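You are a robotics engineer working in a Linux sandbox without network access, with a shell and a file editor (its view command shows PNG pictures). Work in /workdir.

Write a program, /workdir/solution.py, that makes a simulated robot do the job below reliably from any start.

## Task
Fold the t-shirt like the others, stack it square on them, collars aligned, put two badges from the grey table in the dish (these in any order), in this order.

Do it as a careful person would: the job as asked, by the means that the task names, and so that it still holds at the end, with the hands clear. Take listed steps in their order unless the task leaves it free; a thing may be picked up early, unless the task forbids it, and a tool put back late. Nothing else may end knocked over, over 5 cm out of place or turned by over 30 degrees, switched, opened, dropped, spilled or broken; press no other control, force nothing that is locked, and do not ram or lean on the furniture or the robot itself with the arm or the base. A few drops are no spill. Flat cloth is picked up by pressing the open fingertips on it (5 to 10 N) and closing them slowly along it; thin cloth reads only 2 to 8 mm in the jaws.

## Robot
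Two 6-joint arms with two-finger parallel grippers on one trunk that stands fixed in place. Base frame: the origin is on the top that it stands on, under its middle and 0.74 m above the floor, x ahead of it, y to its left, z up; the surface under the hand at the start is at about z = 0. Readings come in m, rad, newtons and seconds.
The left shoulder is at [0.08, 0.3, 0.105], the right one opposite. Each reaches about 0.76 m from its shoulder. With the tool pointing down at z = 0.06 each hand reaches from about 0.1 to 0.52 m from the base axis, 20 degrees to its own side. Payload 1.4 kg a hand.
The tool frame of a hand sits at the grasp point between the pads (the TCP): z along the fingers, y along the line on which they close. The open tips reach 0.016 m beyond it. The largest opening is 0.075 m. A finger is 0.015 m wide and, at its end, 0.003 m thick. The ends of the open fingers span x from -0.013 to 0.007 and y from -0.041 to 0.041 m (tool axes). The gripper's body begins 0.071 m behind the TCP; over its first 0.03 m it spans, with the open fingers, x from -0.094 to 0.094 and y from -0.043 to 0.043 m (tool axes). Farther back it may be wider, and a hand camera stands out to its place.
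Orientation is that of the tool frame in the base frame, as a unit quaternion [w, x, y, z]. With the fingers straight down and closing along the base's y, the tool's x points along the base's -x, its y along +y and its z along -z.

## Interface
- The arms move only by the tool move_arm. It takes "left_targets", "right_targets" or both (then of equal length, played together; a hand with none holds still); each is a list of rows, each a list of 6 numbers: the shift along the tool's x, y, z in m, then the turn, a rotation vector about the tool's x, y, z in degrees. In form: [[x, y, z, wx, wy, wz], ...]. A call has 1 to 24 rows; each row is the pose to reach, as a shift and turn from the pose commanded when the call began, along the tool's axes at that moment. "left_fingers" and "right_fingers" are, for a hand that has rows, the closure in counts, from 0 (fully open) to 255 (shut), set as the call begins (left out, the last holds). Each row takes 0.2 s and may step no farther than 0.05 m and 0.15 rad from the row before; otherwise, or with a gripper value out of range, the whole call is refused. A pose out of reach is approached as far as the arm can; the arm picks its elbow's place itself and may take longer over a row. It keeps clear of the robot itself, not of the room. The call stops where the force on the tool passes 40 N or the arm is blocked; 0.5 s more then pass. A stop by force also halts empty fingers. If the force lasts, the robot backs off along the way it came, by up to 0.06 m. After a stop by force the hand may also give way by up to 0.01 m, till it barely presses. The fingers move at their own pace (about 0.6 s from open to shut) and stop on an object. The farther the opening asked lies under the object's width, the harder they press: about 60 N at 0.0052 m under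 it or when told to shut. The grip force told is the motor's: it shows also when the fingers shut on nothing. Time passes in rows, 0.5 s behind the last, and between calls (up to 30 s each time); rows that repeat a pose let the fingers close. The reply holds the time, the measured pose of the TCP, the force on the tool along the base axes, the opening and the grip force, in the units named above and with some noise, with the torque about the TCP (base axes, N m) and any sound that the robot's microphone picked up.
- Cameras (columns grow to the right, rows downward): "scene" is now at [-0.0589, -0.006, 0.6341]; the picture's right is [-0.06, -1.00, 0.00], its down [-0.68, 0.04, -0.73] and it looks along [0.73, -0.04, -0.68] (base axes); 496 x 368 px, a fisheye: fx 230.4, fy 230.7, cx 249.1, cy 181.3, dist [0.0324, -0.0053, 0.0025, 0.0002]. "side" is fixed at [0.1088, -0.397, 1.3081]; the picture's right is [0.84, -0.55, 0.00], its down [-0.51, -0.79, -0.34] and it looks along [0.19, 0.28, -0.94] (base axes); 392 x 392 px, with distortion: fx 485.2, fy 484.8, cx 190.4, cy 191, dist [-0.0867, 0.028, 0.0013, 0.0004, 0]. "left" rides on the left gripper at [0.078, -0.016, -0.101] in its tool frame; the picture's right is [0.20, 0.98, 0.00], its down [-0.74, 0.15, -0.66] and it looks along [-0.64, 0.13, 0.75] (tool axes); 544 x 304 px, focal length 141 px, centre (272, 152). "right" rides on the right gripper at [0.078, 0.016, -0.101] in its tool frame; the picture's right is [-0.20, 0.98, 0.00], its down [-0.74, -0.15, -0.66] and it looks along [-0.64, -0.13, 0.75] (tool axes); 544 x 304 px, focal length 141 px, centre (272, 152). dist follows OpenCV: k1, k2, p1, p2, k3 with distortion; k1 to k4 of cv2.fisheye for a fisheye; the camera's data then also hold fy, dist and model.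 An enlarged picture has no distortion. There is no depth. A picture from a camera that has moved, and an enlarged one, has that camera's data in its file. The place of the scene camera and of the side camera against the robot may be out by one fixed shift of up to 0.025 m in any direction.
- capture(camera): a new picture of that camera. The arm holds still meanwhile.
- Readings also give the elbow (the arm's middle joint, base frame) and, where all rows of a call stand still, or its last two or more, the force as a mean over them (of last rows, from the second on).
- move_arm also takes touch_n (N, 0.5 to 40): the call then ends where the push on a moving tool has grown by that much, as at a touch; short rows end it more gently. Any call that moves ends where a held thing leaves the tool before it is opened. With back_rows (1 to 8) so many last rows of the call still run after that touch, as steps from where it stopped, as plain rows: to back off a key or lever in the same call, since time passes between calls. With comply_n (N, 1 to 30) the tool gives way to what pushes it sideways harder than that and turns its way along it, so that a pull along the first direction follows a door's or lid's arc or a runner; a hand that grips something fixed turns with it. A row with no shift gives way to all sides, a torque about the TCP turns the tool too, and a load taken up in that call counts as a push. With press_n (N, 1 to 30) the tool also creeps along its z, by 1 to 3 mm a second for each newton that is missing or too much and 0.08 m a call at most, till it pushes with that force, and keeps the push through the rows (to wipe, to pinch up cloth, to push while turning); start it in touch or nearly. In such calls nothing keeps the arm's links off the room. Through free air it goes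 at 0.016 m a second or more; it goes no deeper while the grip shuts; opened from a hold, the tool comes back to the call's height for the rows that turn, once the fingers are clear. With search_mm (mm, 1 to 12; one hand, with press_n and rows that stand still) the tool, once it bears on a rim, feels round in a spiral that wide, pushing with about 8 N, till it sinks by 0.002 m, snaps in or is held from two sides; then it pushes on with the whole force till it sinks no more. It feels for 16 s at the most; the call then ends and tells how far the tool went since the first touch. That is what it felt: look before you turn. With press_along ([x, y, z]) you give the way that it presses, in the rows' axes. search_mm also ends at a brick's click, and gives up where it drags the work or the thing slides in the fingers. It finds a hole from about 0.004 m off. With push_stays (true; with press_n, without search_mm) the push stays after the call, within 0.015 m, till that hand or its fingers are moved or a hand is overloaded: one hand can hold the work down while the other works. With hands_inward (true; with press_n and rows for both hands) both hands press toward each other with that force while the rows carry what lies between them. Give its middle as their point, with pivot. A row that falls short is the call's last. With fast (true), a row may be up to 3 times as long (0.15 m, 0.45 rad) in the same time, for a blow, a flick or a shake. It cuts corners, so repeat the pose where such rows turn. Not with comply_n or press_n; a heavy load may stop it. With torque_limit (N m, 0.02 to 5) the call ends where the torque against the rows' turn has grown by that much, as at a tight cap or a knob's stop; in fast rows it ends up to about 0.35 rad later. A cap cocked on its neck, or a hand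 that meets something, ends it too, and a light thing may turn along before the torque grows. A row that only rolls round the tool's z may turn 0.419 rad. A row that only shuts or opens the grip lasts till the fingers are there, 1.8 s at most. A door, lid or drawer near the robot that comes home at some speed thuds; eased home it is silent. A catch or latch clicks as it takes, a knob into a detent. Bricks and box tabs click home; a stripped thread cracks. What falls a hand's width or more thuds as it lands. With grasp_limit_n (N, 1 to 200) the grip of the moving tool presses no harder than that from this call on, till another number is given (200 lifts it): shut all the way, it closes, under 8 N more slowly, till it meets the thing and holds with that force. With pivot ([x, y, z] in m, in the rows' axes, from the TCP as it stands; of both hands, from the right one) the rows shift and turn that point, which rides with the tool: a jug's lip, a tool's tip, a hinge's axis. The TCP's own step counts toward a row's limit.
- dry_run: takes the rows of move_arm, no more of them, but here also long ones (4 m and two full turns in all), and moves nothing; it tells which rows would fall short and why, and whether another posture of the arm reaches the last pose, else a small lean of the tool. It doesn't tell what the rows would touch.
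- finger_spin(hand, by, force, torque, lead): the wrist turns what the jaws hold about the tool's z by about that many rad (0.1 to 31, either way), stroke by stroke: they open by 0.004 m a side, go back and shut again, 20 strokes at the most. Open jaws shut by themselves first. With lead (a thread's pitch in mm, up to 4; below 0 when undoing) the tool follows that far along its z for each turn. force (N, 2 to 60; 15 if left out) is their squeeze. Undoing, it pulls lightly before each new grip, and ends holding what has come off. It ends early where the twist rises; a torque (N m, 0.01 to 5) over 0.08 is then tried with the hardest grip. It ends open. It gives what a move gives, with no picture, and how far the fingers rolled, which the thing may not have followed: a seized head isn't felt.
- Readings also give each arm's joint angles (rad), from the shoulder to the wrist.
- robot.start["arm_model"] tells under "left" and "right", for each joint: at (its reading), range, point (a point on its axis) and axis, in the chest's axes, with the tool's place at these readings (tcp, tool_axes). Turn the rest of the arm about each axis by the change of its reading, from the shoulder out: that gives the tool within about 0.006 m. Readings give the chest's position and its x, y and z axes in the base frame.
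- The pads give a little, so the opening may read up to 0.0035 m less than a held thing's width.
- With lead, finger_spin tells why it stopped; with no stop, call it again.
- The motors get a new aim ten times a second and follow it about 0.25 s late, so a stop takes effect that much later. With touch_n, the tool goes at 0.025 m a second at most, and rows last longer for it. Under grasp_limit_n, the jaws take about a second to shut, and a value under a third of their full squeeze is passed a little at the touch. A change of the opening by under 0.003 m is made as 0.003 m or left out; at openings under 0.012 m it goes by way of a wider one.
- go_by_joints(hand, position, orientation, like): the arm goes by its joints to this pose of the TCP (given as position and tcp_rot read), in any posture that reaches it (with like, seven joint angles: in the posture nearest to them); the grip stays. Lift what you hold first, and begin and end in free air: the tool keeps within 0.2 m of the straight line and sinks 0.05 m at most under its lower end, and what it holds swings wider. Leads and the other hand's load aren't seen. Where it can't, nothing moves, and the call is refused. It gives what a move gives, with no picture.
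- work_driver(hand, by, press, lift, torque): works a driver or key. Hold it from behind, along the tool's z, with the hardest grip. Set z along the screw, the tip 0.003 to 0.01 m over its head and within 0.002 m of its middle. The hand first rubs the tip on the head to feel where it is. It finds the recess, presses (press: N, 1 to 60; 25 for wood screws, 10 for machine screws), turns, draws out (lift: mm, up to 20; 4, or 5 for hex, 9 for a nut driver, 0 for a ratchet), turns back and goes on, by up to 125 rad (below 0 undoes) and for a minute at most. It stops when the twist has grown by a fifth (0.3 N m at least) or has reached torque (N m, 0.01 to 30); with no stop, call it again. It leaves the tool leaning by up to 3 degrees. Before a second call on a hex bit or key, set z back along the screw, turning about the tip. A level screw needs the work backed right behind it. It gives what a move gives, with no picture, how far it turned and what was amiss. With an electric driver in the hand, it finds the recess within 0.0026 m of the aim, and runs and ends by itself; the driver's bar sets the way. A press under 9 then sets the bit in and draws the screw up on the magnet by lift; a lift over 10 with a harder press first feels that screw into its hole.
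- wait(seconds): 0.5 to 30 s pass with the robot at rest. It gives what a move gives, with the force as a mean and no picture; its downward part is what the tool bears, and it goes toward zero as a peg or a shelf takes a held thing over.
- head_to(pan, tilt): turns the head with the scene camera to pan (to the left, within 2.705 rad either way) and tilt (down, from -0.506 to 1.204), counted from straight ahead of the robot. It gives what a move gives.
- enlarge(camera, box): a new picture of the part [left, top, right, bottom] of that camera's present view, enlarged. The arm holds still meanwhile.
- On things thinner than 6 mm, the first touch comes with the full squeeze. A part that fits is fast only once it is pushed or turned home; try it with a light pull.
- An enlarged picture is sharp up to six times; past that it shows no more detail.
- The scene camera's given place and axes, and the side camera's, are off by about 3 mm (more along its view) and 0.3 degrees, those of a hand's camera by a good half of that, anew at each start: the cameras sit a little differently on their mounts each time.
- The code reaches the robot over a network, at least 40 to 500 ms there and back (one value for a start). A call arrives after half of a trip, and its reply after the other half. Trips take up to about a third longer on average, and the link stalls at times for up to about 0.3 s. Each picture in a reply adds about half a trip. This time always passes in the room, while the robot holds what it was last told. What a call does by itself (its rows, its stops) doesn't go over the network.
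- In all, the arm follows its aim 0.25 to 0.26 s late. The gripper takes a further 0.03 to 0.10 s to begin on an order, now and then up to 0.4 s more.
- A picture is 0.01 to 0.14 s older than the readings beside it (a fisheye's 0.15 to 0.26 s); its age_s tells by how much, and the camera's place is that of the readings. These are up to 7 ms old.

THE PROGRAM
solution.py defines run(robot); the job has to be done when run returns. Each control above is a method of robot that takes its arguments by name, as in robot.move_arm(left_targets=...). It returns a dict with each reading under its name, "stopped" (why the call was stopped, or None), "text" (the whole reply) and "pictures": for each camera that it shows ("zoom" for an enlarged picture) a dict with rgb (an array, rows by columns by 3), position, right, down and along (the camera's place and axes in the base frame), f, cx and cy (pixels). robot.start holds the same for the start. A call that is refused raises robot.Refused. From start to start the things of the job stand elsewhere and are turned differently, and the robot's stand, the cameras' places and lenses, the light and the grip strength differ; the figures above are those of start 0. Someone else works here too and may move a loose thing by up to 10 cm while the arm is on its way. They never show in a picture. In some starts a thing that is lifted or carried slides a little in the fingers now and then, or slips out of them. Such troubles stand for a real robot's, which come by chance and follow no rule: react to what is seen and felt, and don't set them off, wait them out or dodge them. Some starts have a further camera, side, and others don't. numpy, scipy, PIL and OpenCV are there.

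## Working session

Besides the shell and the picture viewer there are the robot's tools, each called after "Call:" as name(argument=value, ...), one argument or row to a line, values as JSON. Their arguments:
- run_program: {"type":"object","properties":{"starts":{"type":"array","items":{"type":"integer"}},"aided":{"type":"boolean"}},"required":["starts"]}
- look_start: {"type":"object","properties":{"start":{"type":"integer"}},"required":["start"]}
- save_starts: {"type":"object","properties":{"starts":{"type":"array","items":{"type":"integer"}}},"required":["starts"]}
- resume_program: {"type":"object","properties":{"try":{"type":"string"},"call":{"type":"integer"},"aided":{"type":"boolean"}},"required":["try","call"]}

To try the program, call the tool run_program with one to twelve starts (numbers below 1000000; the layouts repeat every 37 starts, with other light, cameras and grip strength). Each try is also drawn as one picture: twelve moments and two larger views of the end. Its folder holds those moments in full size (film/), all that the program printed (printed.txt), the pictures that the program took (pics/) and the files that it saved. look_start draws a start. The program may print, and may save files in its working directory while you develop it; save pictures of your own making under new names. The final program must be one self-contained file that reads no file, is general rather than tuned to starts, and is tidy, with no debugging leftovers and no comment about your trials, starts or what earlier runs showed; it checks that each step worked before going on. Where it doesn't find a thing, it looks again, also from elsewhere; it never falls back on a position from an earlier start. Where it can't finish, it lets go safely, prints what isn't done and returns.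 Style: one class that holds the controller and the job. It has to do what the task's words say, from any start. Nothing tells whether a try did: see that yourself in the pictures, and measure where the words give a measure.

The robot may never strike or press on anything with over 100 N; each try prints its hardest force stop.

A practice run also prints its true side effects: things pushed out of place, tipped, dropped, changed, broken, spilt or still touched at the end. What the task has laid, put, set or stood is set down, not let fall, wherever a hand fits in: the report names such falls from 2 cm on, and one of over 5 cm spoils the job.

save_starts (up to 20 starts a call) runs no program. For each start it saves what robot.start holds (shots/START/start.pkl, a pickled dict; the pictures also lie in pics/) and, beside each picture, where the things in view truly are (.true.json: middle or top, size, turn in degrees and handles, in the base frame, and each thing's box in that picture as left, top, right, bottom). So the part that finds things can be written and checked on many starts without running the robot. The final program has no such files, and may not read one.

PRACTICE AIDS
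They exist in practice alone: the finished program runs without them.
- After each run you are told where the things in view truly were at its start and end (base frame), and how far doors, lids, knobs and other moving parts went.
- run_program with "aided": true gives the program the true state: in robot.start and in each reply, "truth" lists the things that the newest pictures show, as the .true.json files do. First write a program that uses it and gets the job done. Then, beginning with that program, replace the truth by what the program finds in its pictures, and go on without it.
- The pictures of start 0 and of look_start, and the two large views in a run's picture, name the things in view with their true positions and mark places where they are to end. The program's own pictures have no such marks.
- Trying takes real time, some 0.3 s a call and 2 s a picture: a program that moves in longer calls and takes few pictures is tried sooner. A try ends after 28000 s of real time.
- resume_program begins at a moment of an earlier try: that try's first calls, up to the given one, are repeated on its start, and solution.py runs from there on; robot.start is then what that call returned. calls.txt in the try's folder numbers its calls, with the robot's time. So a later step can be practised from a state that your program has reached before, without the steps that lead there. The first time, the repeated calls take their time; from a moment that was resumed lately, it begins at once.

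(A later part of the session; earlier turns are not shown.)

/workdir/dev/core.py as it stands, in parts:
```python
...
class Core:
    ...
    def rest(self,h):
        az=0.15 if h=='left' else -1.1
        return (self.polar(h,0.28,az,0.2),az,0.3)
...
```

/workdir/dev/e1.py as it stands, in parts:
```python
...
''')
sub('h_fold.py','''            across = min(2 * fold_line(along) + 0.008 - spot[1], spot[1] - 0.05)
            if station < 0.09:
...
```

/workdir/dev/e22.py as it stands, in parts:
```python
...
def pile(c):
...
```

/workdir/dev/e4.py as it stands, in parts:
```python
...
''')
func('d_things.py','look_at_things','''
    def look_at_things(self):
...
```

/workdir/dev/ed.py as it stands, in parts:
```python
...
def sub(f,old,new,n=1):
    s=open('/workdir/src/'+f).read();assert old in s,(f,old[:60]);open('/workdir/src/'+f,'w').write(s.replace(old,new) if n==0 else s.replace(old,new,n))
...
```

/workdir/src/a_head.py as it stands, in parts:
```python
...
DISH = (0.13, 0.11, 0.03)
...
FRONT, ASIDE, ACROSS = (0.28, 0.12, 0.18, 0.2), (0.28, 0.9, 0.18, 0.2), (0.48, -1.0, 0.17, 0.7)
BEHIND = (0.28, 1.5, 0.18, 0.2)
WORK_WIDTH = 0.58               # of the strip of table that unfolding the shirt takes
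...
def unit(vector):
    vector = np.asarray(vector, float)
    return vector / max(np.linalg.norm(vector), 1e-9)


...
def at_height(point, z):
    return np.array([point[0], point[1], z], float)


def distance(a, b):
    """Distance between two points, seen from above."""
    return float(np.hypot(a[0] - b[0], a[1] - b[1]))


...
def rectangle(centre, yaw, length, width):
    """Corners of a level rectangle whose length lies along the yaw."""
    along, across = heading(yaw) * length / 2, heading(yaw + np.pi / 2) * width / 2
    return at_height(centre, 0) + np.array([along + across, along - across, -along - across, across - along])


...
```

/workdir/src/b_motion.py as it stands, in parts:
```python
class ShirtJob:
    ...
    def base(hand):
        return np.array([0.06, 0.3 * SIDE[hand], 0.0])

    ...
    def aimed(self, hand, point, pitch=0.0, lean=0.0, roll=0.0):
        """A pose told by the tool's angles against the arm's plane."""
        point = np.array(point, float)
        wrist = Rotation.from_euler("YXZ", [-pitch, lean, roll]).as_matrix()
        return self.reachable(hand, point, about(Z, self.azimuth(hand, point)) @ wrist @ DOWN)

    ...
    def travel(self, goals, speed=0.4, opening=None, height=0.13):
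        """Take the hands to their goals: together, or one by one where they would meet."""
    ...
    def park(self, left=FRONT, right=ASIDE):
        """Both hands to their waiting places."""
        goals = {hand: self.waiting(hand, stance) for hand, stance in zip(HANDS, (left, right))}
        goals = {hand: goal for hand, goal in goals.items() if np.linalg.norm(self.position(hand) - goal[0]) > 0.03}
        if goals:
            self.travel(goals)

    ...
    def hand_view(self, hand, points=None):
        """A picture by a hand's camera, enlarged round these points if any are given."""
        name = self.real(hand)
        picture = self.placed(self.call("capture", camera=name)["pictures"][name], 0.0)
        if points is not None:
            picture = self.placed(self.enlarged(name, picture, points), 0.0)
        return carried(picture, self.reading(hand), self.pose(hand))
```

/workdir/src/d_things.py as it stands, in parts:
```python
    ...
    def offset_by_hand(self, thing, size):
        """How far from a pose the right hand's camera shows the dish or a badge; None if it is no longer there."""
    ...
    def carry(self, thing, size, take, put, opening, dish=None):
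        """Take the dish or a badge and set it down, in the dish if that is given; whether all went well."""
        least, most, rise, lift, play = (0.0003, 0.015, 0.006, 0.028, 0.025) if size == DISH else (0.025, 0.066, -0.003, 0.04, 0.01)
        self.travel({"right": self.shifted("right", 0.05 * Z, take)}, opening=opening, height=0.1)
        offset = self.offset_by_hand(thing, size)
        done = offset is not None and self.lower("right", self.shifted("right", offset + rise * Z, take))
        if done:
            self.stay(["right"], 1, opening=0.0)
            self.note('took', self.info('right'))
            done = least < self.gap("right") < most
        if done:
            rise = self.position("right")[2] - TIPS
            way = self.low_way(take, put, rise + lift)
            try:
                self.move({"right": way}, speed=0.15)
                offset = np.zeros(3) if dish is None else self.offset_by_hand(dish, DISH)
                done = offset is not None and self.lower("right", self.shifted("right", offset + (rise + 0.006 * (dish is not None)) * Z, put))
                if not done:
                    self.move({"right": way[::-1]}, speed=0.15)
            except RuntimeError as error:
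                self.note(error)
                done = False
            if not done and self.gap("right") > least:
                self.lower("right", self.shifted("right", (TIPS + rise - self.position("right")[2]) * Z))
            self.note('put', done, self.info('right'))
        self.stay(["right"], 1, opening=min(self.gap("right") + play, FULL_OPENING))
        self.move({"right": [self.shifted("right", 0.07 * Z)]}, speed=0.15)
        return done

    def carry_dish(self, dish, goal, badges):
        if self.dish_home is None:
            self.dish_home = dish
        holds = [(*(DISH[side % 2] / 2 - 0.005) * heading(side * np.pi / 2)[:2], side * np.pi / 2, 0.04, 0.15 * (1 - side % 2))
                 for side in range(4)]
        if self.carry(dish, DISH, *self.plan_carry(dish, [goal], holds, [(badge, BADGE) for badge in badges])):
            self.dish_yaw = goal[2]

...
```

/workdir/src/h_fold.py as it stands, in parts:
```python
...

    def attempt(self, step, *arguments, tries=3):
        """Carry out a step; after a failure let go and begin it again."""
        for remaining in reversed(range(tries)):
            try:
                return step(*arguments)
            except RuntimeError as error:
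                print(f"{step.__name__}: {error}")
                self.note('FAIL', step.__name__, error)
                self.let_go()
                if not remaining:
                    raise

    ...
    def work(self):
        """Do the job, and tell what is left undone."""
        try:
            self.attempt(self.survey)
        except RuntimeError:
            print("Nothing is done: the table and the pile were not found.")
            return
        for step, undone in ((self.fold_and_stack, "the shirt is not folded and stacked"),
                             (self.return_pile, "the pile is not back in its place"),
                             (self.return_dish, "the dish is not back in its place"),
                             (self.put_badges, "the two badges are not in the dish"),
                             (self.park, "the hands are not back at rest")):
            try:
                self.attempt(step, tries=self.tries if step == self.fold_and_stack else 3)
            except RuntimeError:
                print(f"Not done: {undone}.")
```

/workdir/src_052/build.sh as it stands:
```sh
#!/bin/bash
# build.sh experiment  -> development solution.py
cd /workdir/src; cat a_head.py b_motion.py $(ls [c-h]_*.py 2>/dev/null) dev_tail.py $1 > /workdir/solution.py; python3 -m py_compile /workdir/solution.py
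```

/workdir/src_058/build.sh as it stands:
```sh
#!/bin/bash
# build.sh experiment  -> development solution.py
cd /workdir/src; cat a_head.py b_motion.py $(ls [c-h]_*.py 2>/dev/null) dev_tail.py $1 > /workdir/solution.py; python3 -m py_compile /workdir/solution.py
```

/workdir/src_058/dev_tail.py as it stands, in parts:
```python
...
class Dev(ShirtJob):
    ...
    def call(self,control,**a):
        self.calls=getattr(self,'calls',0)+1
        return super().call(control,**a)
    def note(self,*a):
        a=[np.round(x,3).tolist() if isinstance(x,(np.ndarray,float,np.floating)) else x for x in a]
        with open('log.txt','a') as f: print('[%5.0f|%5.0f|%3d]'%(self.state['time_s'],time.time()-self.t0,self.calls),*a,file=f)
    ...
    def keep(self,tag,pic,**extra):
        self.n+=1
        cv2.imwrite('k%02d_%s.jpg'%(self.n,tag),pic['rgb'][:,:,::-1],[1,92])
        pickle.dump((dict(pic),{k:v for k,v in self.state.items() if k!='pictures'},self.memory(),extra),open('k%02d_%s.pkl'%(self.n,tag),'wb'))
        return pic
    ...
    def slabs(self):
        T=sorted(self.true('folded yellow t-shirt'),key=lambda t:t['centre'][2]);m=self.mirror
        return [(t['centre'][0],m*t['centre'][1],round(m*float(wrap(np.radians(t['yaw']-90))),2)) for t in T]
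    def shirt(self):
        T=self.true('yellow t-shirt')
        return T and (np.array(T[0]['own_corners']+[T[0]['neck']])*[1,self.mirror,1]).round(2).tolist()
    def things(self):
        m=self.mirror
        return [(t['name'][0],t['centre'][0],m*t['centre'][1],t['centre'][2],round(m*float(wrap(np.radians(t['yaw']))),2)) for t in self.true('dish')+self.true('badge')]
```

View /workdir/runs/061_start15/film.png

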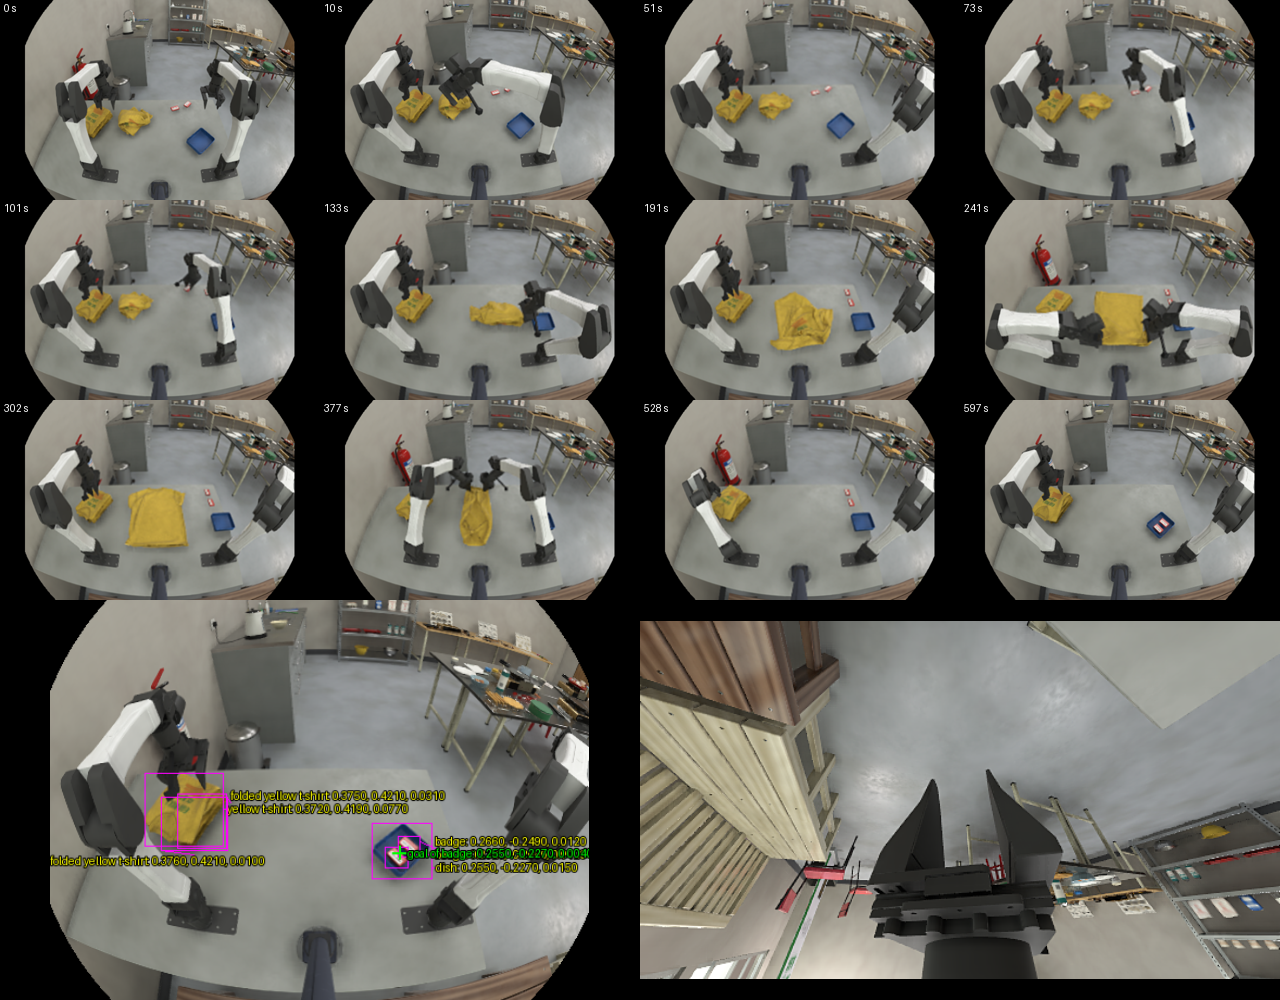

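View /workdir/v/a.jpg

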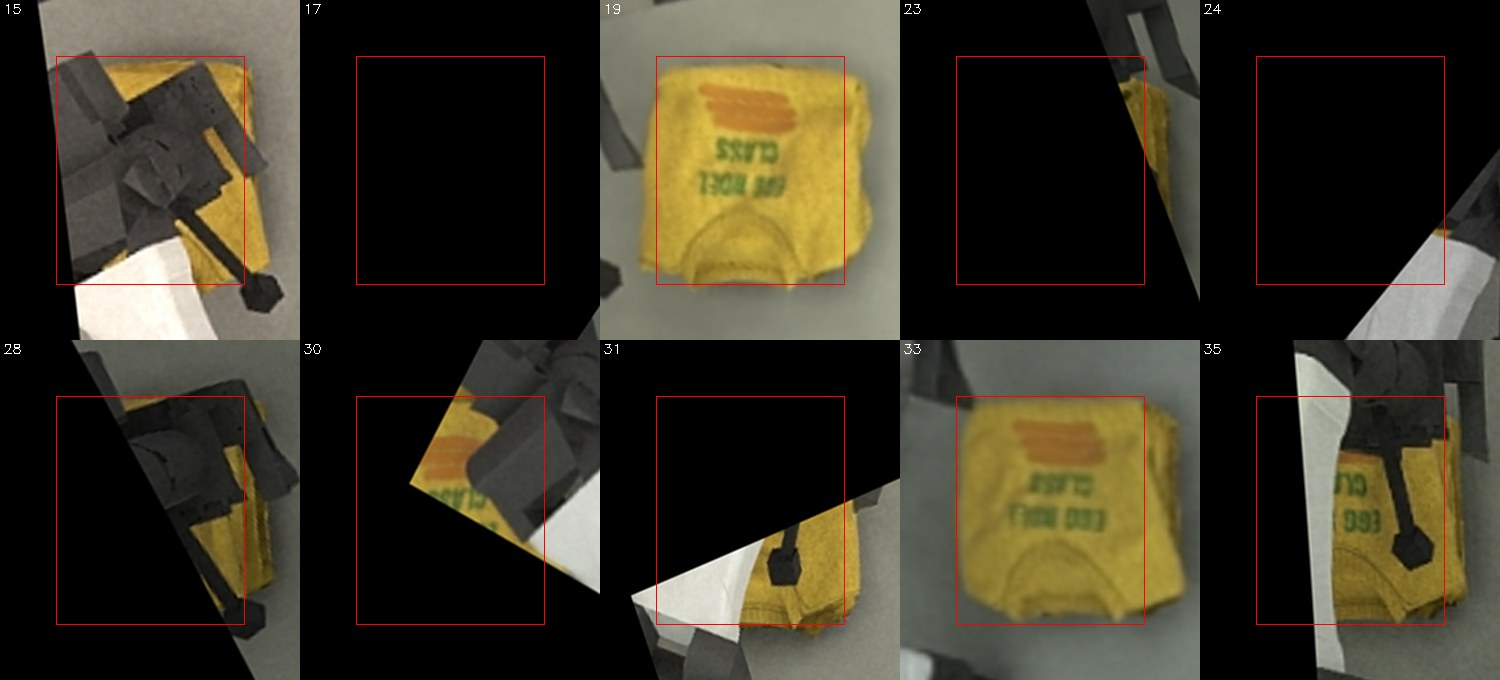

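```bash
cd /workdir; cat src/e_pile.py; cat >> src/dev_tail.py <<'E'
    def above(self):
        for z,pitch,dx in ((0.25,0.0,0.0),(0.14,0.9,-0.2)):
            try:
                p=at_height(self.pile,z);p=p+dx*unit(at_height(p-self.base('left'),0))*(distance(p,self.base('left'))>0.36)
                if dx and distance(self.pile,self.base('left'))<=0.36: continue
                self.travel({'left':self.aimed('left',p,pitch)},opening=0.075,height=0.2);self.call('wait',seconds=1.0)
                self.keep('top',self.hand_view('left',rectangle(self.pile,self.pile[2],0.34,0.3)+0.06*Z))
            except RuntimeError as e: self.note('above',e)
E
cat > src/x4.py <<'E'
def run(robot):
    c=Dev(robot);c.rounds=16;c.tries=1
    c.work();c.note("done",c.things(),c.slabs(),c.shirt())
    if c.stacked: c.above()
E
src/build.sh x4.py
```

```text
    # ---------------------------------------------------------------- the pile

    @staticmethod
    def strokes():
        """The arcs along which the fingertips steer the pile, in the pile's own frame.

        Each gives the pile's poses on the way, the fingers' (x, y, direction of push) from a step earlier on, and
        whether the fingers are shut. Spread, they steer surely; shut, they push straight where the wrist cannot
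        turn them square to the pile.
        """
        courses, contacts, shut = [], [], []
        for side, bend in itertools.product(range(4), (None, 0, 1, -1, 2, -2, 3.2, -3.2, 4.5, -4.5, 6, -6)):
            shut.append(int(bend is None))
            normal, depth, bend = side * np.pi / 2, PILE[side % 2] / 2 + PILE_MARGIN, (bend or 0) * (0.72, 0.9)[side % 2]
            turns = bend * STROKE_STEP * np.arange(17)
            way = np.r_[0, np.cumsum(STROKE_STEP * np.exp(1j * (normal + (turns[1:] + turns[:-1]) / 2)))]
            course = np.c_[way.real, way.imag, turns]
            touch = compose(np.array([0, 0, normal]), np.array([-depth, -0.007 * bend, 0]))
            contacts.append(np.r_[[compose(touch, -0.024 * X)], compose(course, touch)])
            courses.append(course[1:])
        return np.array(courses), np.array(contacts), np.array(shut)

    def pushing(self, places, shut):
        """The left hand's poses for pushing at places (x, y, direction), the fingers' straight edges ahead.

        Also tells how awkward each is: infinitely where it cannot be done.
        """
        leans, tilts = np.reshape(np.meshgrid([0.2, 0.06, 0.0, -0.1, -0.2], [0.0, 0.15, 0.3, 0.45]), (2, -1))
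        x, y, normal = np.moveaxis(places[..., None, :], -1, 0)
        azimuth = np.arctan2(y - self.base("left")[1], x - self.base("left")[0])
        roll = wrap(normal + np.pi - azimuth)
        twist = np.asarray(shut)[..., None] * (np.clip(roll, -1.8, 1.8) - roll)
        rotations = (about(Z, azimuth) @ about(Y, -tilts) @ about(Z, roll) @ about(Y, leans) @ about(Z, twist) @ DOWN)
        points = np.stack(np.broadcast_arrays(x, y, self.push_height + 0.04 * np.abs(rotations[..., 2, 1]) * (twist == 0)), -1)
        margin = np.minimum(*(self.joints("left", points + lift * Z, rotations)[1] for lift in (0, 0.05)))
        gap = self.wall_gap("left", points, rotations)
        able = (margin > 0.08) & self.off_base("left", points, rotations) & (gap > 0.005)
        slant = 0.06 + 0.15 * np.abs(twist) - rotations[..., 0, 2] * np.cos(normal) - rotations[..., 1, 2] * np.sin(normal)
        strain = np.where(able & (slant < 0.51), 6 * slant ** 2 + 3 * tilts ** 2 + 50 * np.maximum(0.028 - gap, 0), np.inf)
        best = (*np.indices(strain.shape[:-1]), np.argmin(strain, axis=-1))
        return points[best], rotations[best], strain[best]

    def stroke_costs(self, piles, blocked, strain):
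        """For poses of the pile: where each stroke takes it, and at what cost. The hand's strain is told by a function."""
        courses, contacts, shut = self.strokes()
        after, places = (compose(piles[:, None, None], ways) for ways in (courses, contacts))
        lengths = STROKE_STEP * np.arange(after.shape[2])
        stuck = blocked[lattice_index(after)] & (lengths > 0) | (shut[:, None] * lengths > 0.09)
        costs = 1 + lengths + 0.4 * courses[..., 2] ** 2 + 0.3 * shut[:, None]
        costs = costs + np.maximum.accumulate(strain(places, shut[:, None]), axis=-1)[..., 2:]
        return after, np.where(np.logical_or.accumulate(stuck, axis=-1), np.inf, costs)

    def plan_pushes(self, goal, slack, keep_off):
        """Over the lattice of the pile's poses: which are blocked, and how many strokes each is from the goal.

        As a stroke ends a little off its aim, each pose is given the mean of its neighbours.
        """
        def meets(mask, points):
            spots = [cells(compose(LATTICE, np.r_[point, 0])).T[::-1] for point in points]
            return np.any([ndimage.map_coordinates(mask, spot, order=0, mode="nearest") for spot in spots], axis=0)

        taken = keep_off | (GRID[..., 1] > self.table_left) | (GRID[..., 0] < 0.0)
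        taken |= (GRID[..., 0] < 0.11) & (GRID[..., 1] < 0.41)
        rim = np.array(list(itertools.product((-1, 0, 1), repeat=2))) * (np.array(PILE[:2]) / 2 + PILE_MARGIN)
        blocked = meets(taken, rim) | (LATTICE[:, 0] > self.table_far - 0.085) | (LATTICE[:, 1] < 0.05)
        strain = np.concatenate([self.pushing(places[:, None], [0, 1])[2] for places in np.array_split(LATTICE, 80)])
        strain[meets(keep_off, [[0, 0.04], [0, -0.04]])] = np.inf
        free, steps = np.nonzero(~blocked)[0], [0, 1, 2, 4, 6, 8, 11, 15]
        parts = [self.stroke_costs(LATTICE[part], blocked, lambda places, shut: strain[lattice_index(places), shut])
                 for part in np.array_split(free, 40)]
        ends = np.concatenate([lattice_index(after[:, :, steps]) for after, _ in parts])
        costs = np.concatenate([np.float32(cost[:, :, steps]) for _, cost in parts])
        miss = self.miss(LATTICE, goal, slack)
        values = resting = np.where(miss < 1, 0.6 * miss ** 2, 20).astype(np.float32)
        for _ in range(14):
            means = ndimage.gaussian_filter(values.reshape(LATTICE_SHAPE), 0.55, mode=("nearest", "nearest", "wrap"))
            values = resting.copy()
            values[free] = np.minimum(resting[free], (costs + means.ravel()[ends]).min((1, 2)))
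        return blocked, means

    @staticmethod
    def miss(pile, goal, slack):
        """How far the pile is from a pose, counted in slacks (x, y, yaw)."""
        error = pile - goal
        error[..., 2] = wrap(error[..., 2])
        return np.linalg.norm(error / slack, axis=-1)

    def choose_stroke(self, blocked, values, failed):
        """The best stroke that the arm can make: its number, the pile's poses, the fingers' places and the hand's poses.

        It begins well behind the pile if there is room, as the lower shirts may stand out.
        """
        _, contacts, shut = self.strokes()
        (after,), (costs,) = self.stroke_costs(self.pile[None], blocked, lambda *touch: self.pushing(*touch)[2])
        costs += ndimage.map_coordinates(values, np.moveaxis(lattice_cells(after), -1, 0), order=1, mode="grid-wrap")
        costs[failed] += 2
        for stroke, behind in itertools.product(np.argsort(costs.min(1))[:12], (0.025, 0.012, 0.0)):
            step = np.argmin(costs[stroke])
            places = compose(self.pile, contacts[stroke, :step + 3])
            places[0] = compose(places[0], -behind * X)
            points, rotations, strain = self.pushing(places, shut[stroke])
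            path = [(points[k], rotations[k]) for k in np.r_[0, np.unique(np.linspace(1, step + 2, 7).astype(int))]]
            if (costs[stroke, step] < 20 and (not behind or strain[0] < strain[1] + 0.8)
                    and self.feasible({"left": self.route("left", self.shifted("left", 0.08 * Z, path[0])) + path})):
                self.note('push', stroke, step, behind, relative(self.pile, after[stroke, step]), costs[stroke, step], [p[1][2, :2].round(2).tolist() for p in (path[0], path[-1])], self.wall_gap('left', *path[0]))
                return stroke, [self.pile, self.pile, *after[stroke]], places, path, shut[stroke]
        raise RuntimeError("no way was found to slide the pile")

    def push_pile(self, piles, places, path, shut):
        """Make a stroke; whether the fingers got through it without catching on the table or on a shirt."""
        above = self.shifted("left", 0.08 * Z, path[0])
        self.travel({"left": above}, opening=0.006 if shut else FULL_OPENING)
        done = self.lower("left", path[0])
        if done:
            try:
                self.move({"left": path[1:]}, speed=0.1, skips=0)
            except RuntimeError:
                self.push_height += 0.002 if self.position("left")[2] < self.push_height + 0.004 else -0.002
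                done = False
        reached = np.argmin([distance(place, self.position("left")) for place in places])
        self.pile = piles[reached]
        back = self.off_wall("left", self.shifted("left", -0.018 * heading(places[reached, 2])), 0.005)
        self.move({"left": [back, self.shifted("left", 0.08 * Z, back)]})
        return done

    def shift_pile(self, goal, slack, keep_off):
        """Bring the pile to within the slack of a pose and not into a mask, looking after each stroke."""
        plan, failed = None, []
        for _ in range(18):
            pile = self.look_at_pile()
            if self.miss(pile, goal, slack) < 1:
                return
            if self.pile_home is None:
                self.pile_home = pile
            plan = plan or self.plan_pushes(goal, slack, keep_off)
            stroke, *way = self.choose_stroke(*plan, failed)
            failed = [] if self.push_pile(*way) else failed + [stroke]
        raise RuntimeError("the pile did not get to its place")
```

```bash
cd /workdir/dev; python3 - <<'E'
from ed import *
sub('d_things.py','''        if self.dish_home is None:
            self.dish_home = dish
        holds''','''        holds''')
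sub('d_things.py','''        offset = self.offset_by_hand(thing, size)
        done =''','''        offset = self.offset_by_hand(thing, size)
        if size == DISH and offset is not None and self.dish_home is None:
            self.dish_home = thing + offset
        done =''')
sub('a_head.py','BEHIND = (0.28, 1.5, 0.18, 0.2)','BEHIND, RAISED = (0.28, 1.5, 0.18, 0.2), (0.28, 0.0, 0.27, 0.5)')
sub('h_fold.py','''(self.park, "the hands are not back at rest")''','''(self.rest, "the hands are not back at rest")''')
sub('h_fold.py','''    def attempt(self''','''    def rest(self):
        self.park(RAISED, RAISED)

    def attempt(self''')
E
cd ..; src/build.sh x4.py
```

```text
(no output)
```

Call:
run_program(
  starts=[16,32,36,0,2,3,5,6,7,18,20,21],
  aided=true,
)

```text
start 16: the program ran to its end; ended at 753 s after 422 calls; force stops 0; side effects: none; picture: runs/062_start16/film.png
truly, at the start (base frame, m): yellow t-shirt middle [0.346, 0.157, 0.022], its own corners (two of the hem, then the upper outer ends) [[0.392, 0.19, 0.002], [0.342, 0.151, 0.002], [0.302, 0.213, 0.001], [0.409, 0.055, 0.011]], the middle of its top edge [0.306, 0.115, 0.002], 22% lying open; badge middle [0.209, -0.146, 0.008], turned 172.0 degrees; badge dish top [0.34, -0.113, 0.004], turned -91.0 degrees; badge middle [0.419, 0.035, 0.008], turned 168.0 degrees; folded yellow t-shirt middle [0.337, 0.487, 0.052], turned 106.0 degrees; folded yellow t-shirt middle [0.332, 0.479, 0.031], turned 107.0 degrees; dish middle [0.34, -0.113, 0.015], turned -91.0 degrees; folded yellow t-shirt middle [0.335, 0.484, 0.01], turned 104.0 degrees
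truly, at the end (base frame, m): yellow t-shirt middle [0.337, 0.492, 0.078], its own corners (two of the hem, then the upper outer ends) [[0.311, 0.486, 0.068], [0.284, 0.488, 0.068], [0.297, 0.517, 0.082], [0.284, 0.463, 0.077]], the middle of its top edge [0.231, 0.453, 0.063], 29% lying open; badge middle [0.334, -0.089, 0.012], turned -180.0 degrees; badge dish top [0.336, -0.112, 0.004], turned -89.0 degrees; badge middle [0.337, -0.137, 0.012], turned 178.0 degrees; folded yellow t-shirt middle [0.338, 0.491, 0.052], turned 103.0 degrees; folded yellow t-shirt middle [0.332, 0.483, 0.031], turned 105.0 degrees; folded yellow t-shirt middle [0.336, 0.484, 0.01], turned 105.0 degrees; dish middle [0.336, -0.112, 0.015], turned -89.0 degrees

start 32: the program ran to its end; ended at 543 s after 348 calls; force stops 0; side effects: none; picture: runs/062_start32/film.png
truly, at the start (base frame, m): yellow t-shirt middle [0.305, 0.205, 0.022], its own corners (two of the hem, then the upper outer ends) [[0.355, 0.229, 0.003], [0.301, 0.199, 0.002], [0.271, 0.267, 0.001], [0.351, 0.091, 0.002]], the middle of its top edge [0.26, 0.169, 0.002], 22% lying open; badge middle [0.105, -0.022, 0.008], turned 169.0 degrees; badge dish top [0.249, -0.271, 0.004], turned -29.0 degrees; badge middle [0.526, -0.247, 0.008], turned 24.0 degrees; folded yellow t-shirt middle [0.397, 0.446, 0.052], turned 66.0 degrees; folded yellow t-shirt middle [0.392, 0.441, 0.031], turned 67.0 degrees; folded yellow t-shirt middle [0.399, 0.443, 0.01], turned 64.0 degrees; dish middle [0.249, -0.271, 0.015], turned -29.0 degrees
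truly, at the end (base frame, m): yellow t-shirt middle [0.344, -0.007, 0.016], its own corners (two of the hem, then the upper outer ends) [[0.324, -0.071, 0.013], [0.356, 0.014, 0.013], [0.253, 0.051, 0.02], [0.335, -0.063, 0.014]], the middle of its top edge [0.227, -0.06, 0.003], 31% lying open; badge middle [0.22, -0.262, 0.012], turned -119.0 degrees; badge dish top [0.246, -0.272, 0.004], turned -29.0 degrees; badge middle [0.268, -0.283, 0.012], turned 61.0 degrees; folded yellow t-shirt middle [0.397, 0.446, 0.052], turned 66.0 degrees; folded yellow t-shirt middle [0.392, 0.441, 0.031], turned 67.0 degrees; dish middle [0.246, -0.272, 0.015], turned -29.0 degrees; folded yellow t-shirt middle [0.399, 0.443, 0.01], turned 64.0 degrees
fold_and_stack: the shirt is not folded neatly
Not done: the shirt is not folded and stacked.

start 36: the program ran to its end; ended at 749 s after 506 calls; force stops 0; side effects: none; picture: runs/062_start36/film.png
truly, at the start (base frame, m): yellow t-shirt middle [0.339, 0.086, 0.022], its own corners (two of the hem, then the upper outer ends) [[0.388, 0.112, 0.003], [0.335, 0.08, 0.002], [0.303, 0.146, 0.001], [0.388, -0.027, 0.002]], the middle of its top edge [0.295, 0.049, 0.002], 22% lying open; badge middle [0.262, -0.33, 0.008], turned -42.0 degrees; badge dish top [0.515, -0.143, 0.004], turned -80.0 degrees; badge middle [0.17, -0.424, 0.008], turned -34.0 degrees; folded yellow t-shirt middle [0.286, 0.48, 0.052], turned 66.0 degrees; folded yellow t-shirt middle [0.281, 0.476, 0.031], turned 67.0 degrees; folded yellow t-shirt middle [0.289, 0.477, 0.01], turned 65.0 degrees
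truly, at the end (base frame, m): yellow t-shirt middle [0.299, 0.477, 0.077], its own corners (two of the hem, then the upper outer ends) [[0.212, 0.477, 0.067], [0.277, 0.532, 0.068], [0.278, 0.554, 0.081], [0.27, 0.479, 0.067]], the middle of its top edge [0.192, 0.508, 0.064], 29% lying open; badge middle [0.513, -0.117, 0.012], turned 10.0 degrees; badge dish top [0.519, -0.142, 0.004], turned -78.0 degrees; badge middle [0.524, -0.168, 0.012], turned 13.0 degrees; folded yellow t-shirt middle [0.301, 0.482, 0.052], turned 68.0 degrees; folded yellow t-shirt middle [0.3, 0.483, 0.031], turned 70.0 degrees; folded yellow t-shirt middle [0.3, 0.483, 0.01], turned 70.0 degrees; dish middle [0.519, -0.142, 0.015], turned -78.0 degrees

start 0: the program ran to its end; ended at 593 s after 359 calls; force stops 0; side effects: none; picture: runs/062_start0/film.png
truly, at the start (base frame, m): yellow t-shirt middle [0.4, 0.068, 0.022], its own corners (two of the hem, then the upper outer ends) [[0.444, 0.102, 0.003], [0.397, 0.061, 0.002], [0.353, 0.12, 0.001], [0.47, -0.034, 0.002]], the middle of its top edge [0.363, 0.023, 0.002], 22% lying open; badge middle [0.407, -0.086, 0.008], turned -54.0 degrees; badge dish top [0.437, -0.217, 0.004], turned -8.0 degrees; badge middle [0.422, -0.382, 0.008], turned -63.0 degrees; dish middle [0.437, -0.217, 0.015], turned -8.0 degrees; folded yellow t-shirt middle [0.349, 0.475, 0.052], turned 111.0 degrees; folded yellow t-shirt middle [0.345, 0.471, 0.031], turned 112.0 degrees; folded yellow t-shirt middle [0.348, 0.476, 0.01], turned 109.0 degrees
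truly, at the end (base frame, m): yellow t-shirt middle [0.345, 0.469, 0.076], its own corners (two of the hem, then the upper outer ends) [[0.277, 0.379, 0.073], [0.324, 0.496, 0.081], [0.297, 0.518, 0.084], [0.303, 0.424, 0.068]], the middle of its top edge [0.242, 0.422, 0.062], 29% lying open; badge middle [0.409, -0.217, 0.012], turned 81.0 degrees; badge dish top [0.434, -0.224, 0.004], turned -9.0 degrees; badge middle [0.462, -0.23, 0.012], turned 81.0 degrees; folded yellow t-shirt middle [0.344, 0.468, 0.052], turned 113.0 degrees; folded yellow t-shirt middle [0.339, 0.469, 0.031], turned 114.0 degrees; folded yellow t-shirt middle [0.342, 0.469, 0.01], turned 113.0 degrees; dish middle [0.434, -0.224, 0.015], turned -9.0 degrees

start 2: the program ran to its end; ended at 583 s after 352 calls; force stops 0; side effects: none; picture: runs/062_start2/film.png
truly, at the start (base frame, m): yellow t-shirt middle [0.424, -0.139, 0.022], its own corners (two of the hem, then the upper outer ends) [[0.479, -0.13, 0.003], [0.419, -0.143, 0.002], [0.409, -0.07, 0.001], [0.436, -0.261, 0.002]], the middle of its top edge [0.371, -0.16, 0.002], 22% lying open; badge middle [0.214, -0.575, 0.008], turned -122.0 degrees; badge dish top [0.007, -0.527, 0.004], turned 41.0 degrees; badge middle [0.539, -0.418, 0.008], turned 176.0 degrees; folded yellow t-shirt middle [0.382, 0.147, 0.052], turned 79.0 degrees; folded yellow t-shirt middle [0.376, 0.15, 0.031], turned 80.0 degrees; dish middle [0.007, -0.527, 0.015], turned 41.0 degrees; folded yellow t-shirt middle [0.383, 0.154, 0.01], turned 78.0 degrees
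truly, at the end (base frame, m): yellow t-shirt middle [0.393, 0.15, 0.077], its own corners (two of the hem, then the upper outer ends) [[0.308, 0.126, 0.082], [0.357, 0.168, 0.068], [0.325, 0.187, 0.069], [0.357, 0.087, 0.074]], the middle of its top edge [0.282, 0.132, 0.066], 28% lying open; badge middle [0.023, -0.509, 0.012], turned 129.0 degrees; badge dish top [0.007, -0.527, 0.004], turned 41.0 degrees; badge middle [-0.016, -0.543, 0.012], turned -49.0 degrees; folded yellow t-shirt middle [0.388, 0.145, 0.052], turned 86.0 degrees; folded yellow t-shirt middle [0.386, 0.153, 0.031], turned 86.0 degrees; folded yellow t-shirt middle [0.388, 0.153, 0.01], turned 86.0 degrees

start 3: the program ran to its end; ended at 529 s after 377 calls; force stops 0; side effects: none; picture: runs/062_start3/film.png
truly, at the start (base frame, m): yellow t-shirt middle [0.447, 0.047, 0.022], its own corners (two of the hem, then the upper outer ends) [[0.497, 0.071, 0.003], [0.443, 0.041, 0.002], [0.414, 0.109, 0.001], [0.493, -0.067, 0.002]], the middle of its top edge [0.402, 0.011, 0.002], 22% lying open; badge middle [0.462, -0.165, 0.008], turned 119.0 degrees; badge dish top [0.278, -0.208, 0.004], turned 83.0 degrees; badge middle [0.162, -0.005, 0.008], turned 105.0 degrees; dish middle [0.278, -0.208, 0.015], turned 83.0 degrees; folded yellow t-shirt middle [0.283, 0.433, 0.052], turned 101.0 degrees; folded yellow t-shirt middle [0.277, 0.422, 0.031], turned 102.0 degrees; folded yellow t-shirt middle [0.281, 0.429, 0.01], turned 100.0 degrees
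truly, at the end (base frame, m): yellow t-shirt middle [0.284, 0.429, 0.075], its own corners (two of the hem, then the upper outer ends) [[0.194, 0.34, 0.067], [0.264, 0.44, 0.076], [0.253, 0.479, 0.078], [0.255, 0.399, 0.073]], the middle of its top edge [0.166, 0.41, 0.062], 30% lying open; badge middle [0.278, -0.236, 0.012], turned -5.0 degrees; badge dish top [0.281, -0.208, 0.004], turned 84.0 degrees; badge middle [0.282, -0.179, 0.012], turned 177.0 degrees; folded yellow t-shirt middle [0.282, 0.428, 0.052], turned 96.0 degrees; folded yellow t-shirt middle [0.278, 0.422, 0.031], turned 96.0 degrees; folded yellow t-shirt middle [0.278, 0.422, 0.01], turned 96.0 degrees; dish middle [0.281, -0.208, 0.015], turned 84.0 degrees
stack: the shirt does not lie square on the pile
stack: the shirt was not found
fold_and_stack: the shirt was not found
Not done: the shirt is not folded and stacked.

start 5: the program ran to its end; ended at 935 s after 607 calls; force stops 0; side effects: none; picture: runs/062_start5/film.png
truly, at the start (base frame, m): yellow t-shirt middle [0.394, 0.239, 0.022], its own corners (two of the hem, then the upper outer ends) [[0.436, 0.276, 0.003], [0.392, 0.233, 0.002], [0.345, 0.289, 0.001], [0.47, 0.142, 0.002]], the middle of its top edge [0.361, 0.192, 0.002], 22% lying open; badge middle [0.267, -0.218, 0.008], turned 166.0 degrees; badge dish top [0.455, -0.06, 0.004], turned 78.0 degrees; badge middle [0.412, -0.285, 0.008], turned 138.0 degrees; dish middle [0.455, -0.06, 0.015], turned 78.0 degrees; folded yellow t-shirt middle [0.343, 0.626, 0.031], turned 114.0 degrees; folded yellow t-shirt middle [0.346, 0.629, 0.052], turned 113.0 degrees; folded yellow t-shirt middle [0.345, 0.632, 0.01], turned 111.0 degrees
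truly, at the end (base frame, m): yellow t-shirt middle [0.348, 0.621, 0.078], its own corners (two of the hem, then the upper outer ends) [[0.31, 0.596, 0.082], [0.281, 0.612, 0.081], [0.303, 0.677, 0.083], [0.311, 0.592, 0.082]], the middle of its top edge [0.239, 0.587, 0.064], 28% lying open; badge middle [0.464, -0.036, 0.012], turned 166.0 degrees; badge dish top [0.459, -0.061, 0.004], turned 78.0 degrees; badge middle [0.453, -0.086, 0.012], turned 169.0 degrees; folded yellow t-shirt middle [0.345, 0.612, 0.052], turned 113.0 degrees; folded yellow t-shirt middle [0.338, 0.618, 0.031], turned 112.0 degrees; folded yellow t-shirt middle [0.342, 0.624, 0.01], turned 111.0 degrees; dish middle [0.459, -0.061, 0.015], turned 78.0 degrees
stack: the shirt does not lie square on the pile
stack: the shirt was not found
fold_and_stack: the shirt was not found
Not done: the shirt is not folded and stacked.

start 6: the program ran to its end; ended at 660 s after 414 calls; force stops 0; side effects: none; picture: runs/062_start6/film.png
truly, at the start (base frame, m): yellow t-shirt middle [0.263, -0.038, 0.022], its own corners (two of the hem, then the upper outer ends) [[0.316, -0.019, 0.003], [0.259, -0.043, 0.002], [0.236, 0.027, 0.001], [0.297, -0.156, 0.002]], the middle of its top edge [0.214, -0.069, 0.002], 22% lying open; badge middle [0.416, -0.609, 0.008], turned 145.0 degrees; badge dish top [0.145, -0.516, 0.004], turned -31.0 degrees; badge middle [0.42, -0.301, 0.008], turned -175.0 degrees; folded yellow t-shirt middle [0.315, 0.256, 0.052], turned 114.0 degrees; dish middle [0.145, -0.516, 0.015], turned -31.0 degrees; folded yellow t-shirt middle [0.312, 0.254, 0.031], turned 115.0 degrees; folded yellow t-shirt middle [0.315, 0.26, 0.01],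 turned 112.0 degrees; fire extinguisher middle [0.801, 0.459, 0.07], turned 0.0 degrees
truly, at the end (base frame, m): yellow t-shirt middle [0.327, 0.249, 0.077], its own corners (two of the hem, then the upper outer ends) [[0.275, 0.17, 0.093], [0.278, 0.287, 0.081], [0.279, 0.32, 0.074], [0.317, 0.154, 0.077]], the middle of its top edge [0.234, 0.199, 0.065], 30% lying open; badge middle [0.119, -0.504, 0.012], turned 55.0 degrees; badge dish top [0.145, -0.516, 0.004], turned -31.0 degrees; badge middle [0.164, -0.529, 0.012], turned 60.0 degrees; folded yellow t-shirt middle [0.322, 0.245, 0.052], turned 112.0 degrees; folded yellow t-shirt middle [0.32, 0.247, 0.031], turned 113.0 degrees; folded yellow t-shirt middle [0.32, 0.245, 0.01], turned 111.0 degrees; dish middle [0.145, -0.516, 0.015], turned -31.0 degrees

start 7: the program ran to its end; ended at 583 s after 317 calls; force stops 0; side effects: none; picture: runs/062_start7/film.png
truly, at the start (base frame, m): yellow t-shirt middle [0.349, 0.276, 0.022], its own corners (two of the hem, then the upper outer ends) [[0.401, 0.298, 0.003], [0.345, 0.271, 0.002], [0.318, 0.339, 0.001], [0.391, 0.16, 0.002]], the middle of its top edge [0.303, 0.242, 0.002], 22% lying open; badge middle [0.093, -0.151, 0.008], turned -71.0 degrees; badge dish top [0.396, -0.051, 0.004], turned 149.0 degrees; badge middle [0.303, -0.264, 0.008], turned 81.0 degrees; folded yellow t-shirt middle [0.337, 0.521, 0.052], turned 113.0 degrees; folded yellow t-shirt middle [0.334, 0.518, 0.031], turned 114.0 degrees; folded yellow t-shirt middle [0.336, 0.524, 0.01], turned 111.0 degrees; dish middle [0.396, -0.051, 0.015], turned 149.0 degrees
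truly, at the end (base frame, m): yellow t-shirt middle [0.348, 0.512, 0.076], its own corners (two of the hem, then the upper outer ends) [[0.286, 0.433, 0.069], [0.309, 0.51, 0.078], [0.27, 0.537, 0.075], [0.335, 0.432, 0.074]], the middle of its top edge [0.253, 0.454, 0.064], 29% lying open; badge middle [0.421, -0.063, 0.012], turned 59.0 degrees; badge dish top [0.398, -0.052, 0.004], turned 150.0 degrees; badge middle [0.375, -0.037, 0.012], turned 60.0 degrees; folded yellow t-shirt middle [0.345, 0.509, 0.052], turned 109.0 degrees; folded yellow t-shirt middle [0.34, 0.506, 0.031], turned 111.0 degrees; folded yellow t-shirt middle [0.343, 0.506, 0.01], turned 110.0 degrees; dish middle [0.398, -0.052, 0.015], turned 150.0 degrees

start 18: the program ran to its end; ended at 567 s after 374 calls; force stops 0; side effects: none; picture: runs/062_start18/film.png
truly, at the start (base frame, m): yellow t-shirt middle [0.339, 0.055, 0.022], its own corners (two of the hem, then the upper outer ends) [[0.391, 0.078, 0.003], [0.335, 0.05, 0.002], [0.308, 0.118, 0.001], [0.381, -0.061, 0.002]], the middle of its top edge [0.293, 0.021, 0.002], 22% lying open; badge middle [0.389, -0.364, 0.008], turned 71.0 degrees; badge dish top [0.205, -0.16, 0.004], turned 136.0 degrees; badge middle [0.232, -0.312, 0.008], turned 116.0 degrees; folded yellow t-shirt middle [0.291, 0.318, 0.052], turned 69.0 degrees; folded yellow t-shirt middle [0.286, 0.316, 0.031], turned 70.0 degrees; folded yellow t-shirt middle [0.294, 0.318, 0.01], turned 68.0 degrees; dish middle [0.205, -0.16, 0.015], turned 136.0 degrees
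truly, at the end (base frame, m): yellow t-shirt middle [0.308, 0.31, 0.078], its own corners (two of the hem, then the upper outer ends) [[0.229, 0.322, 0.09], [0.277, 0.339, 0.068], [0.308, 0.384, 0.078], [0.24, 0.258, 0.072]], the middle of its top edge [0.205, 0.34, 0.07], 27% lying open; badge middle [0.219, -0.183, 0.012], turned -137.0 degrees; badge dish top [0.201, -0.162, 0.004], turned 135.0 degrees; badge middle [0.178, -0.149, 0.012], turned 45.0 degrees; folded yellow t-shirt middle [0.309, 0.308, 0.052], turned 63.0 degrees; folded yellow t-shirt middle [0.31, 0.305, 0.031], turned 64.0 degrees; folded yellow t-shirt middle [0.313, 0.304, 0.01], turned 64.0 degrees; dish middle [0.201, -0.162, 0.015], turned 135.0 degrees
stack: the shirt does not lie square on the pile
stack: the shirt was not found
fold_and_stack: the shirt was not found
Not done: the shirt is not folded and stacked.

start 20: the program ran to its end; ended at 541 s after 335 calls; force stops 0; side effects: none; picture: runs/062_start20/film.png
truly, at the start (base frame, m): yellow t-shirt middle [0.289, -0.139, 0.022], its own corners (two of the hem, then the upper outer ends) [[0.34, -0.116, 0.003], [0.285, -0.145, 0.002], [0.257, -0.077, 0.001], [0.332, -0.254, 0.002]], the middle of its top edge [0.243, -0.174, 0.002], 22% lying open; badge middle [0.285, -0.534, 0.008], turned -165.0 degrees; badge dish top [0.104, -0.546, 0.004], turned -5.0 degrees; badge middle [0.455, -0.304, 0.008], turned -90.0 degrees; dish middle [0.104, -0.546, 0.015], turned -5.0 degrees; folded yellow t-shirt middle [0.292, 0.211, 0.052], turned 90.0 degrees; folded yellow t-shirt middle [0.284, 0.205, 0.031], turned 92.0 degrees; folded yellow t-shirt middle [0.292, 0.213, 0.01], turned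 89.0 degrees; fire extinguisher middle [0.751, 0.409, 0.07], turned 0.0 degrees
truly, at the end (base frame, m): yellow t-shirt middle [0.287, 0.234, 0.076], its own corners (two of the hem, then the upper outer ends) [[0.204, 0.167, 0.068], [0.218, 0.242, 0.072], [0.225, 0.222, 0.079], [0.237, 0.272, 0.079]], the middle of its top edge [0.179, 0.212, 0.064], 27% lying open; badge middle [0.13, -0.551, 0.012], turned -94.0 degrees; badge dish top [0.104, -0.546, 0.004], turned -5.0 degrees; badge middle [0.077, -0.547, 0.012], turned 87.0 degrees; folded yellow t-shirt middle [0.288, 0.225, 0.052], turned 97.0 degrees; folded yellow t-shirt middle [0.283, 0.221, 0.031], turned 97.0 degrees; folded yellow t-shirt middle [0.283, 0.222, 0.01], turned 97.0 degrees; dish middle [0.104, -0.546, 0.015], turned -5.0 degrees

start 21: the program ran to its end; ended at 1014 s after 590 calls; force stops 0; side effects: none; picture: runs/062_start21/film.png
truly, at the start (base frame, m): yellow t-shirt middle [0.235, -0.192, 0.022], its own corners (two of the hem, then the upper outer ends) [[0.188, -0.221, 0.003], [0.238, -0.186, 0.002], [0.275, -0.249, 0.001], [0.177, -0.083, 0.002]], the middle of its top edge [0.276, -0.151, 0.002], 22% lying open; badge middle [0.112, 0.069, 0.008], turned 140.0 degrees; badge dish top [0.434, 0.166, 0.004], turned 101.0 degrees; badge middle [0.278, 0.271, 0.008], turned 132.0 degrees; dish middle [0.434, 0.166, 0.015], turned 101.0 degrees; folded yellow t-shirt middle [0.175, -0.559, 0.052], turned -71.0 degrees; folded yellow t-shirt middle [0.179, -0.554, 0.031], turned -70.0 degrees; folded yellow t-shirt middle [0.176, -0.559, 0.01], turned -72.0 degrees
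truly, at the end (base frame, m): yellow t-shirt middle [0.157, -0.557, 0.078], its own corners (two of the hem, then the upper outer ends) [[0.198, -0.524, 0.068], [0.149, -0.579, 0.071], [0.182, -0.556, 0.067], [0.179, -0.507, 0.079]], the middle of its top edge [0.272, -0.529, 0.064], 30% lying open; badge middle [0.439, 0.143, 0.012], turned -168.0 degrees; badge dish top [0.437, 0.167, 0.004], turned 101.0 degrees; badge middle [0.433, 0.193, 0.012], turned -169.0 degrees; folded yellow t-shirt middle [0.168, -0.559, 0.052], turned -67.0 degrees; folded yellow t-shirt middle [0.173, -0.563, 0.031], turned -67.0 degrees; folded yellow t-shirt middle [0.173, -0.563, 0.01], turned -67.0 degrees; dish middle [0.437, 0.167, 0.015], turned 101.0 degrees
stack: the shirt does not lie square on the pile
stack: the shirt was not found
fold_and_stack: the shirt was not found
Not done: the shirt is not folded and stacked.
```

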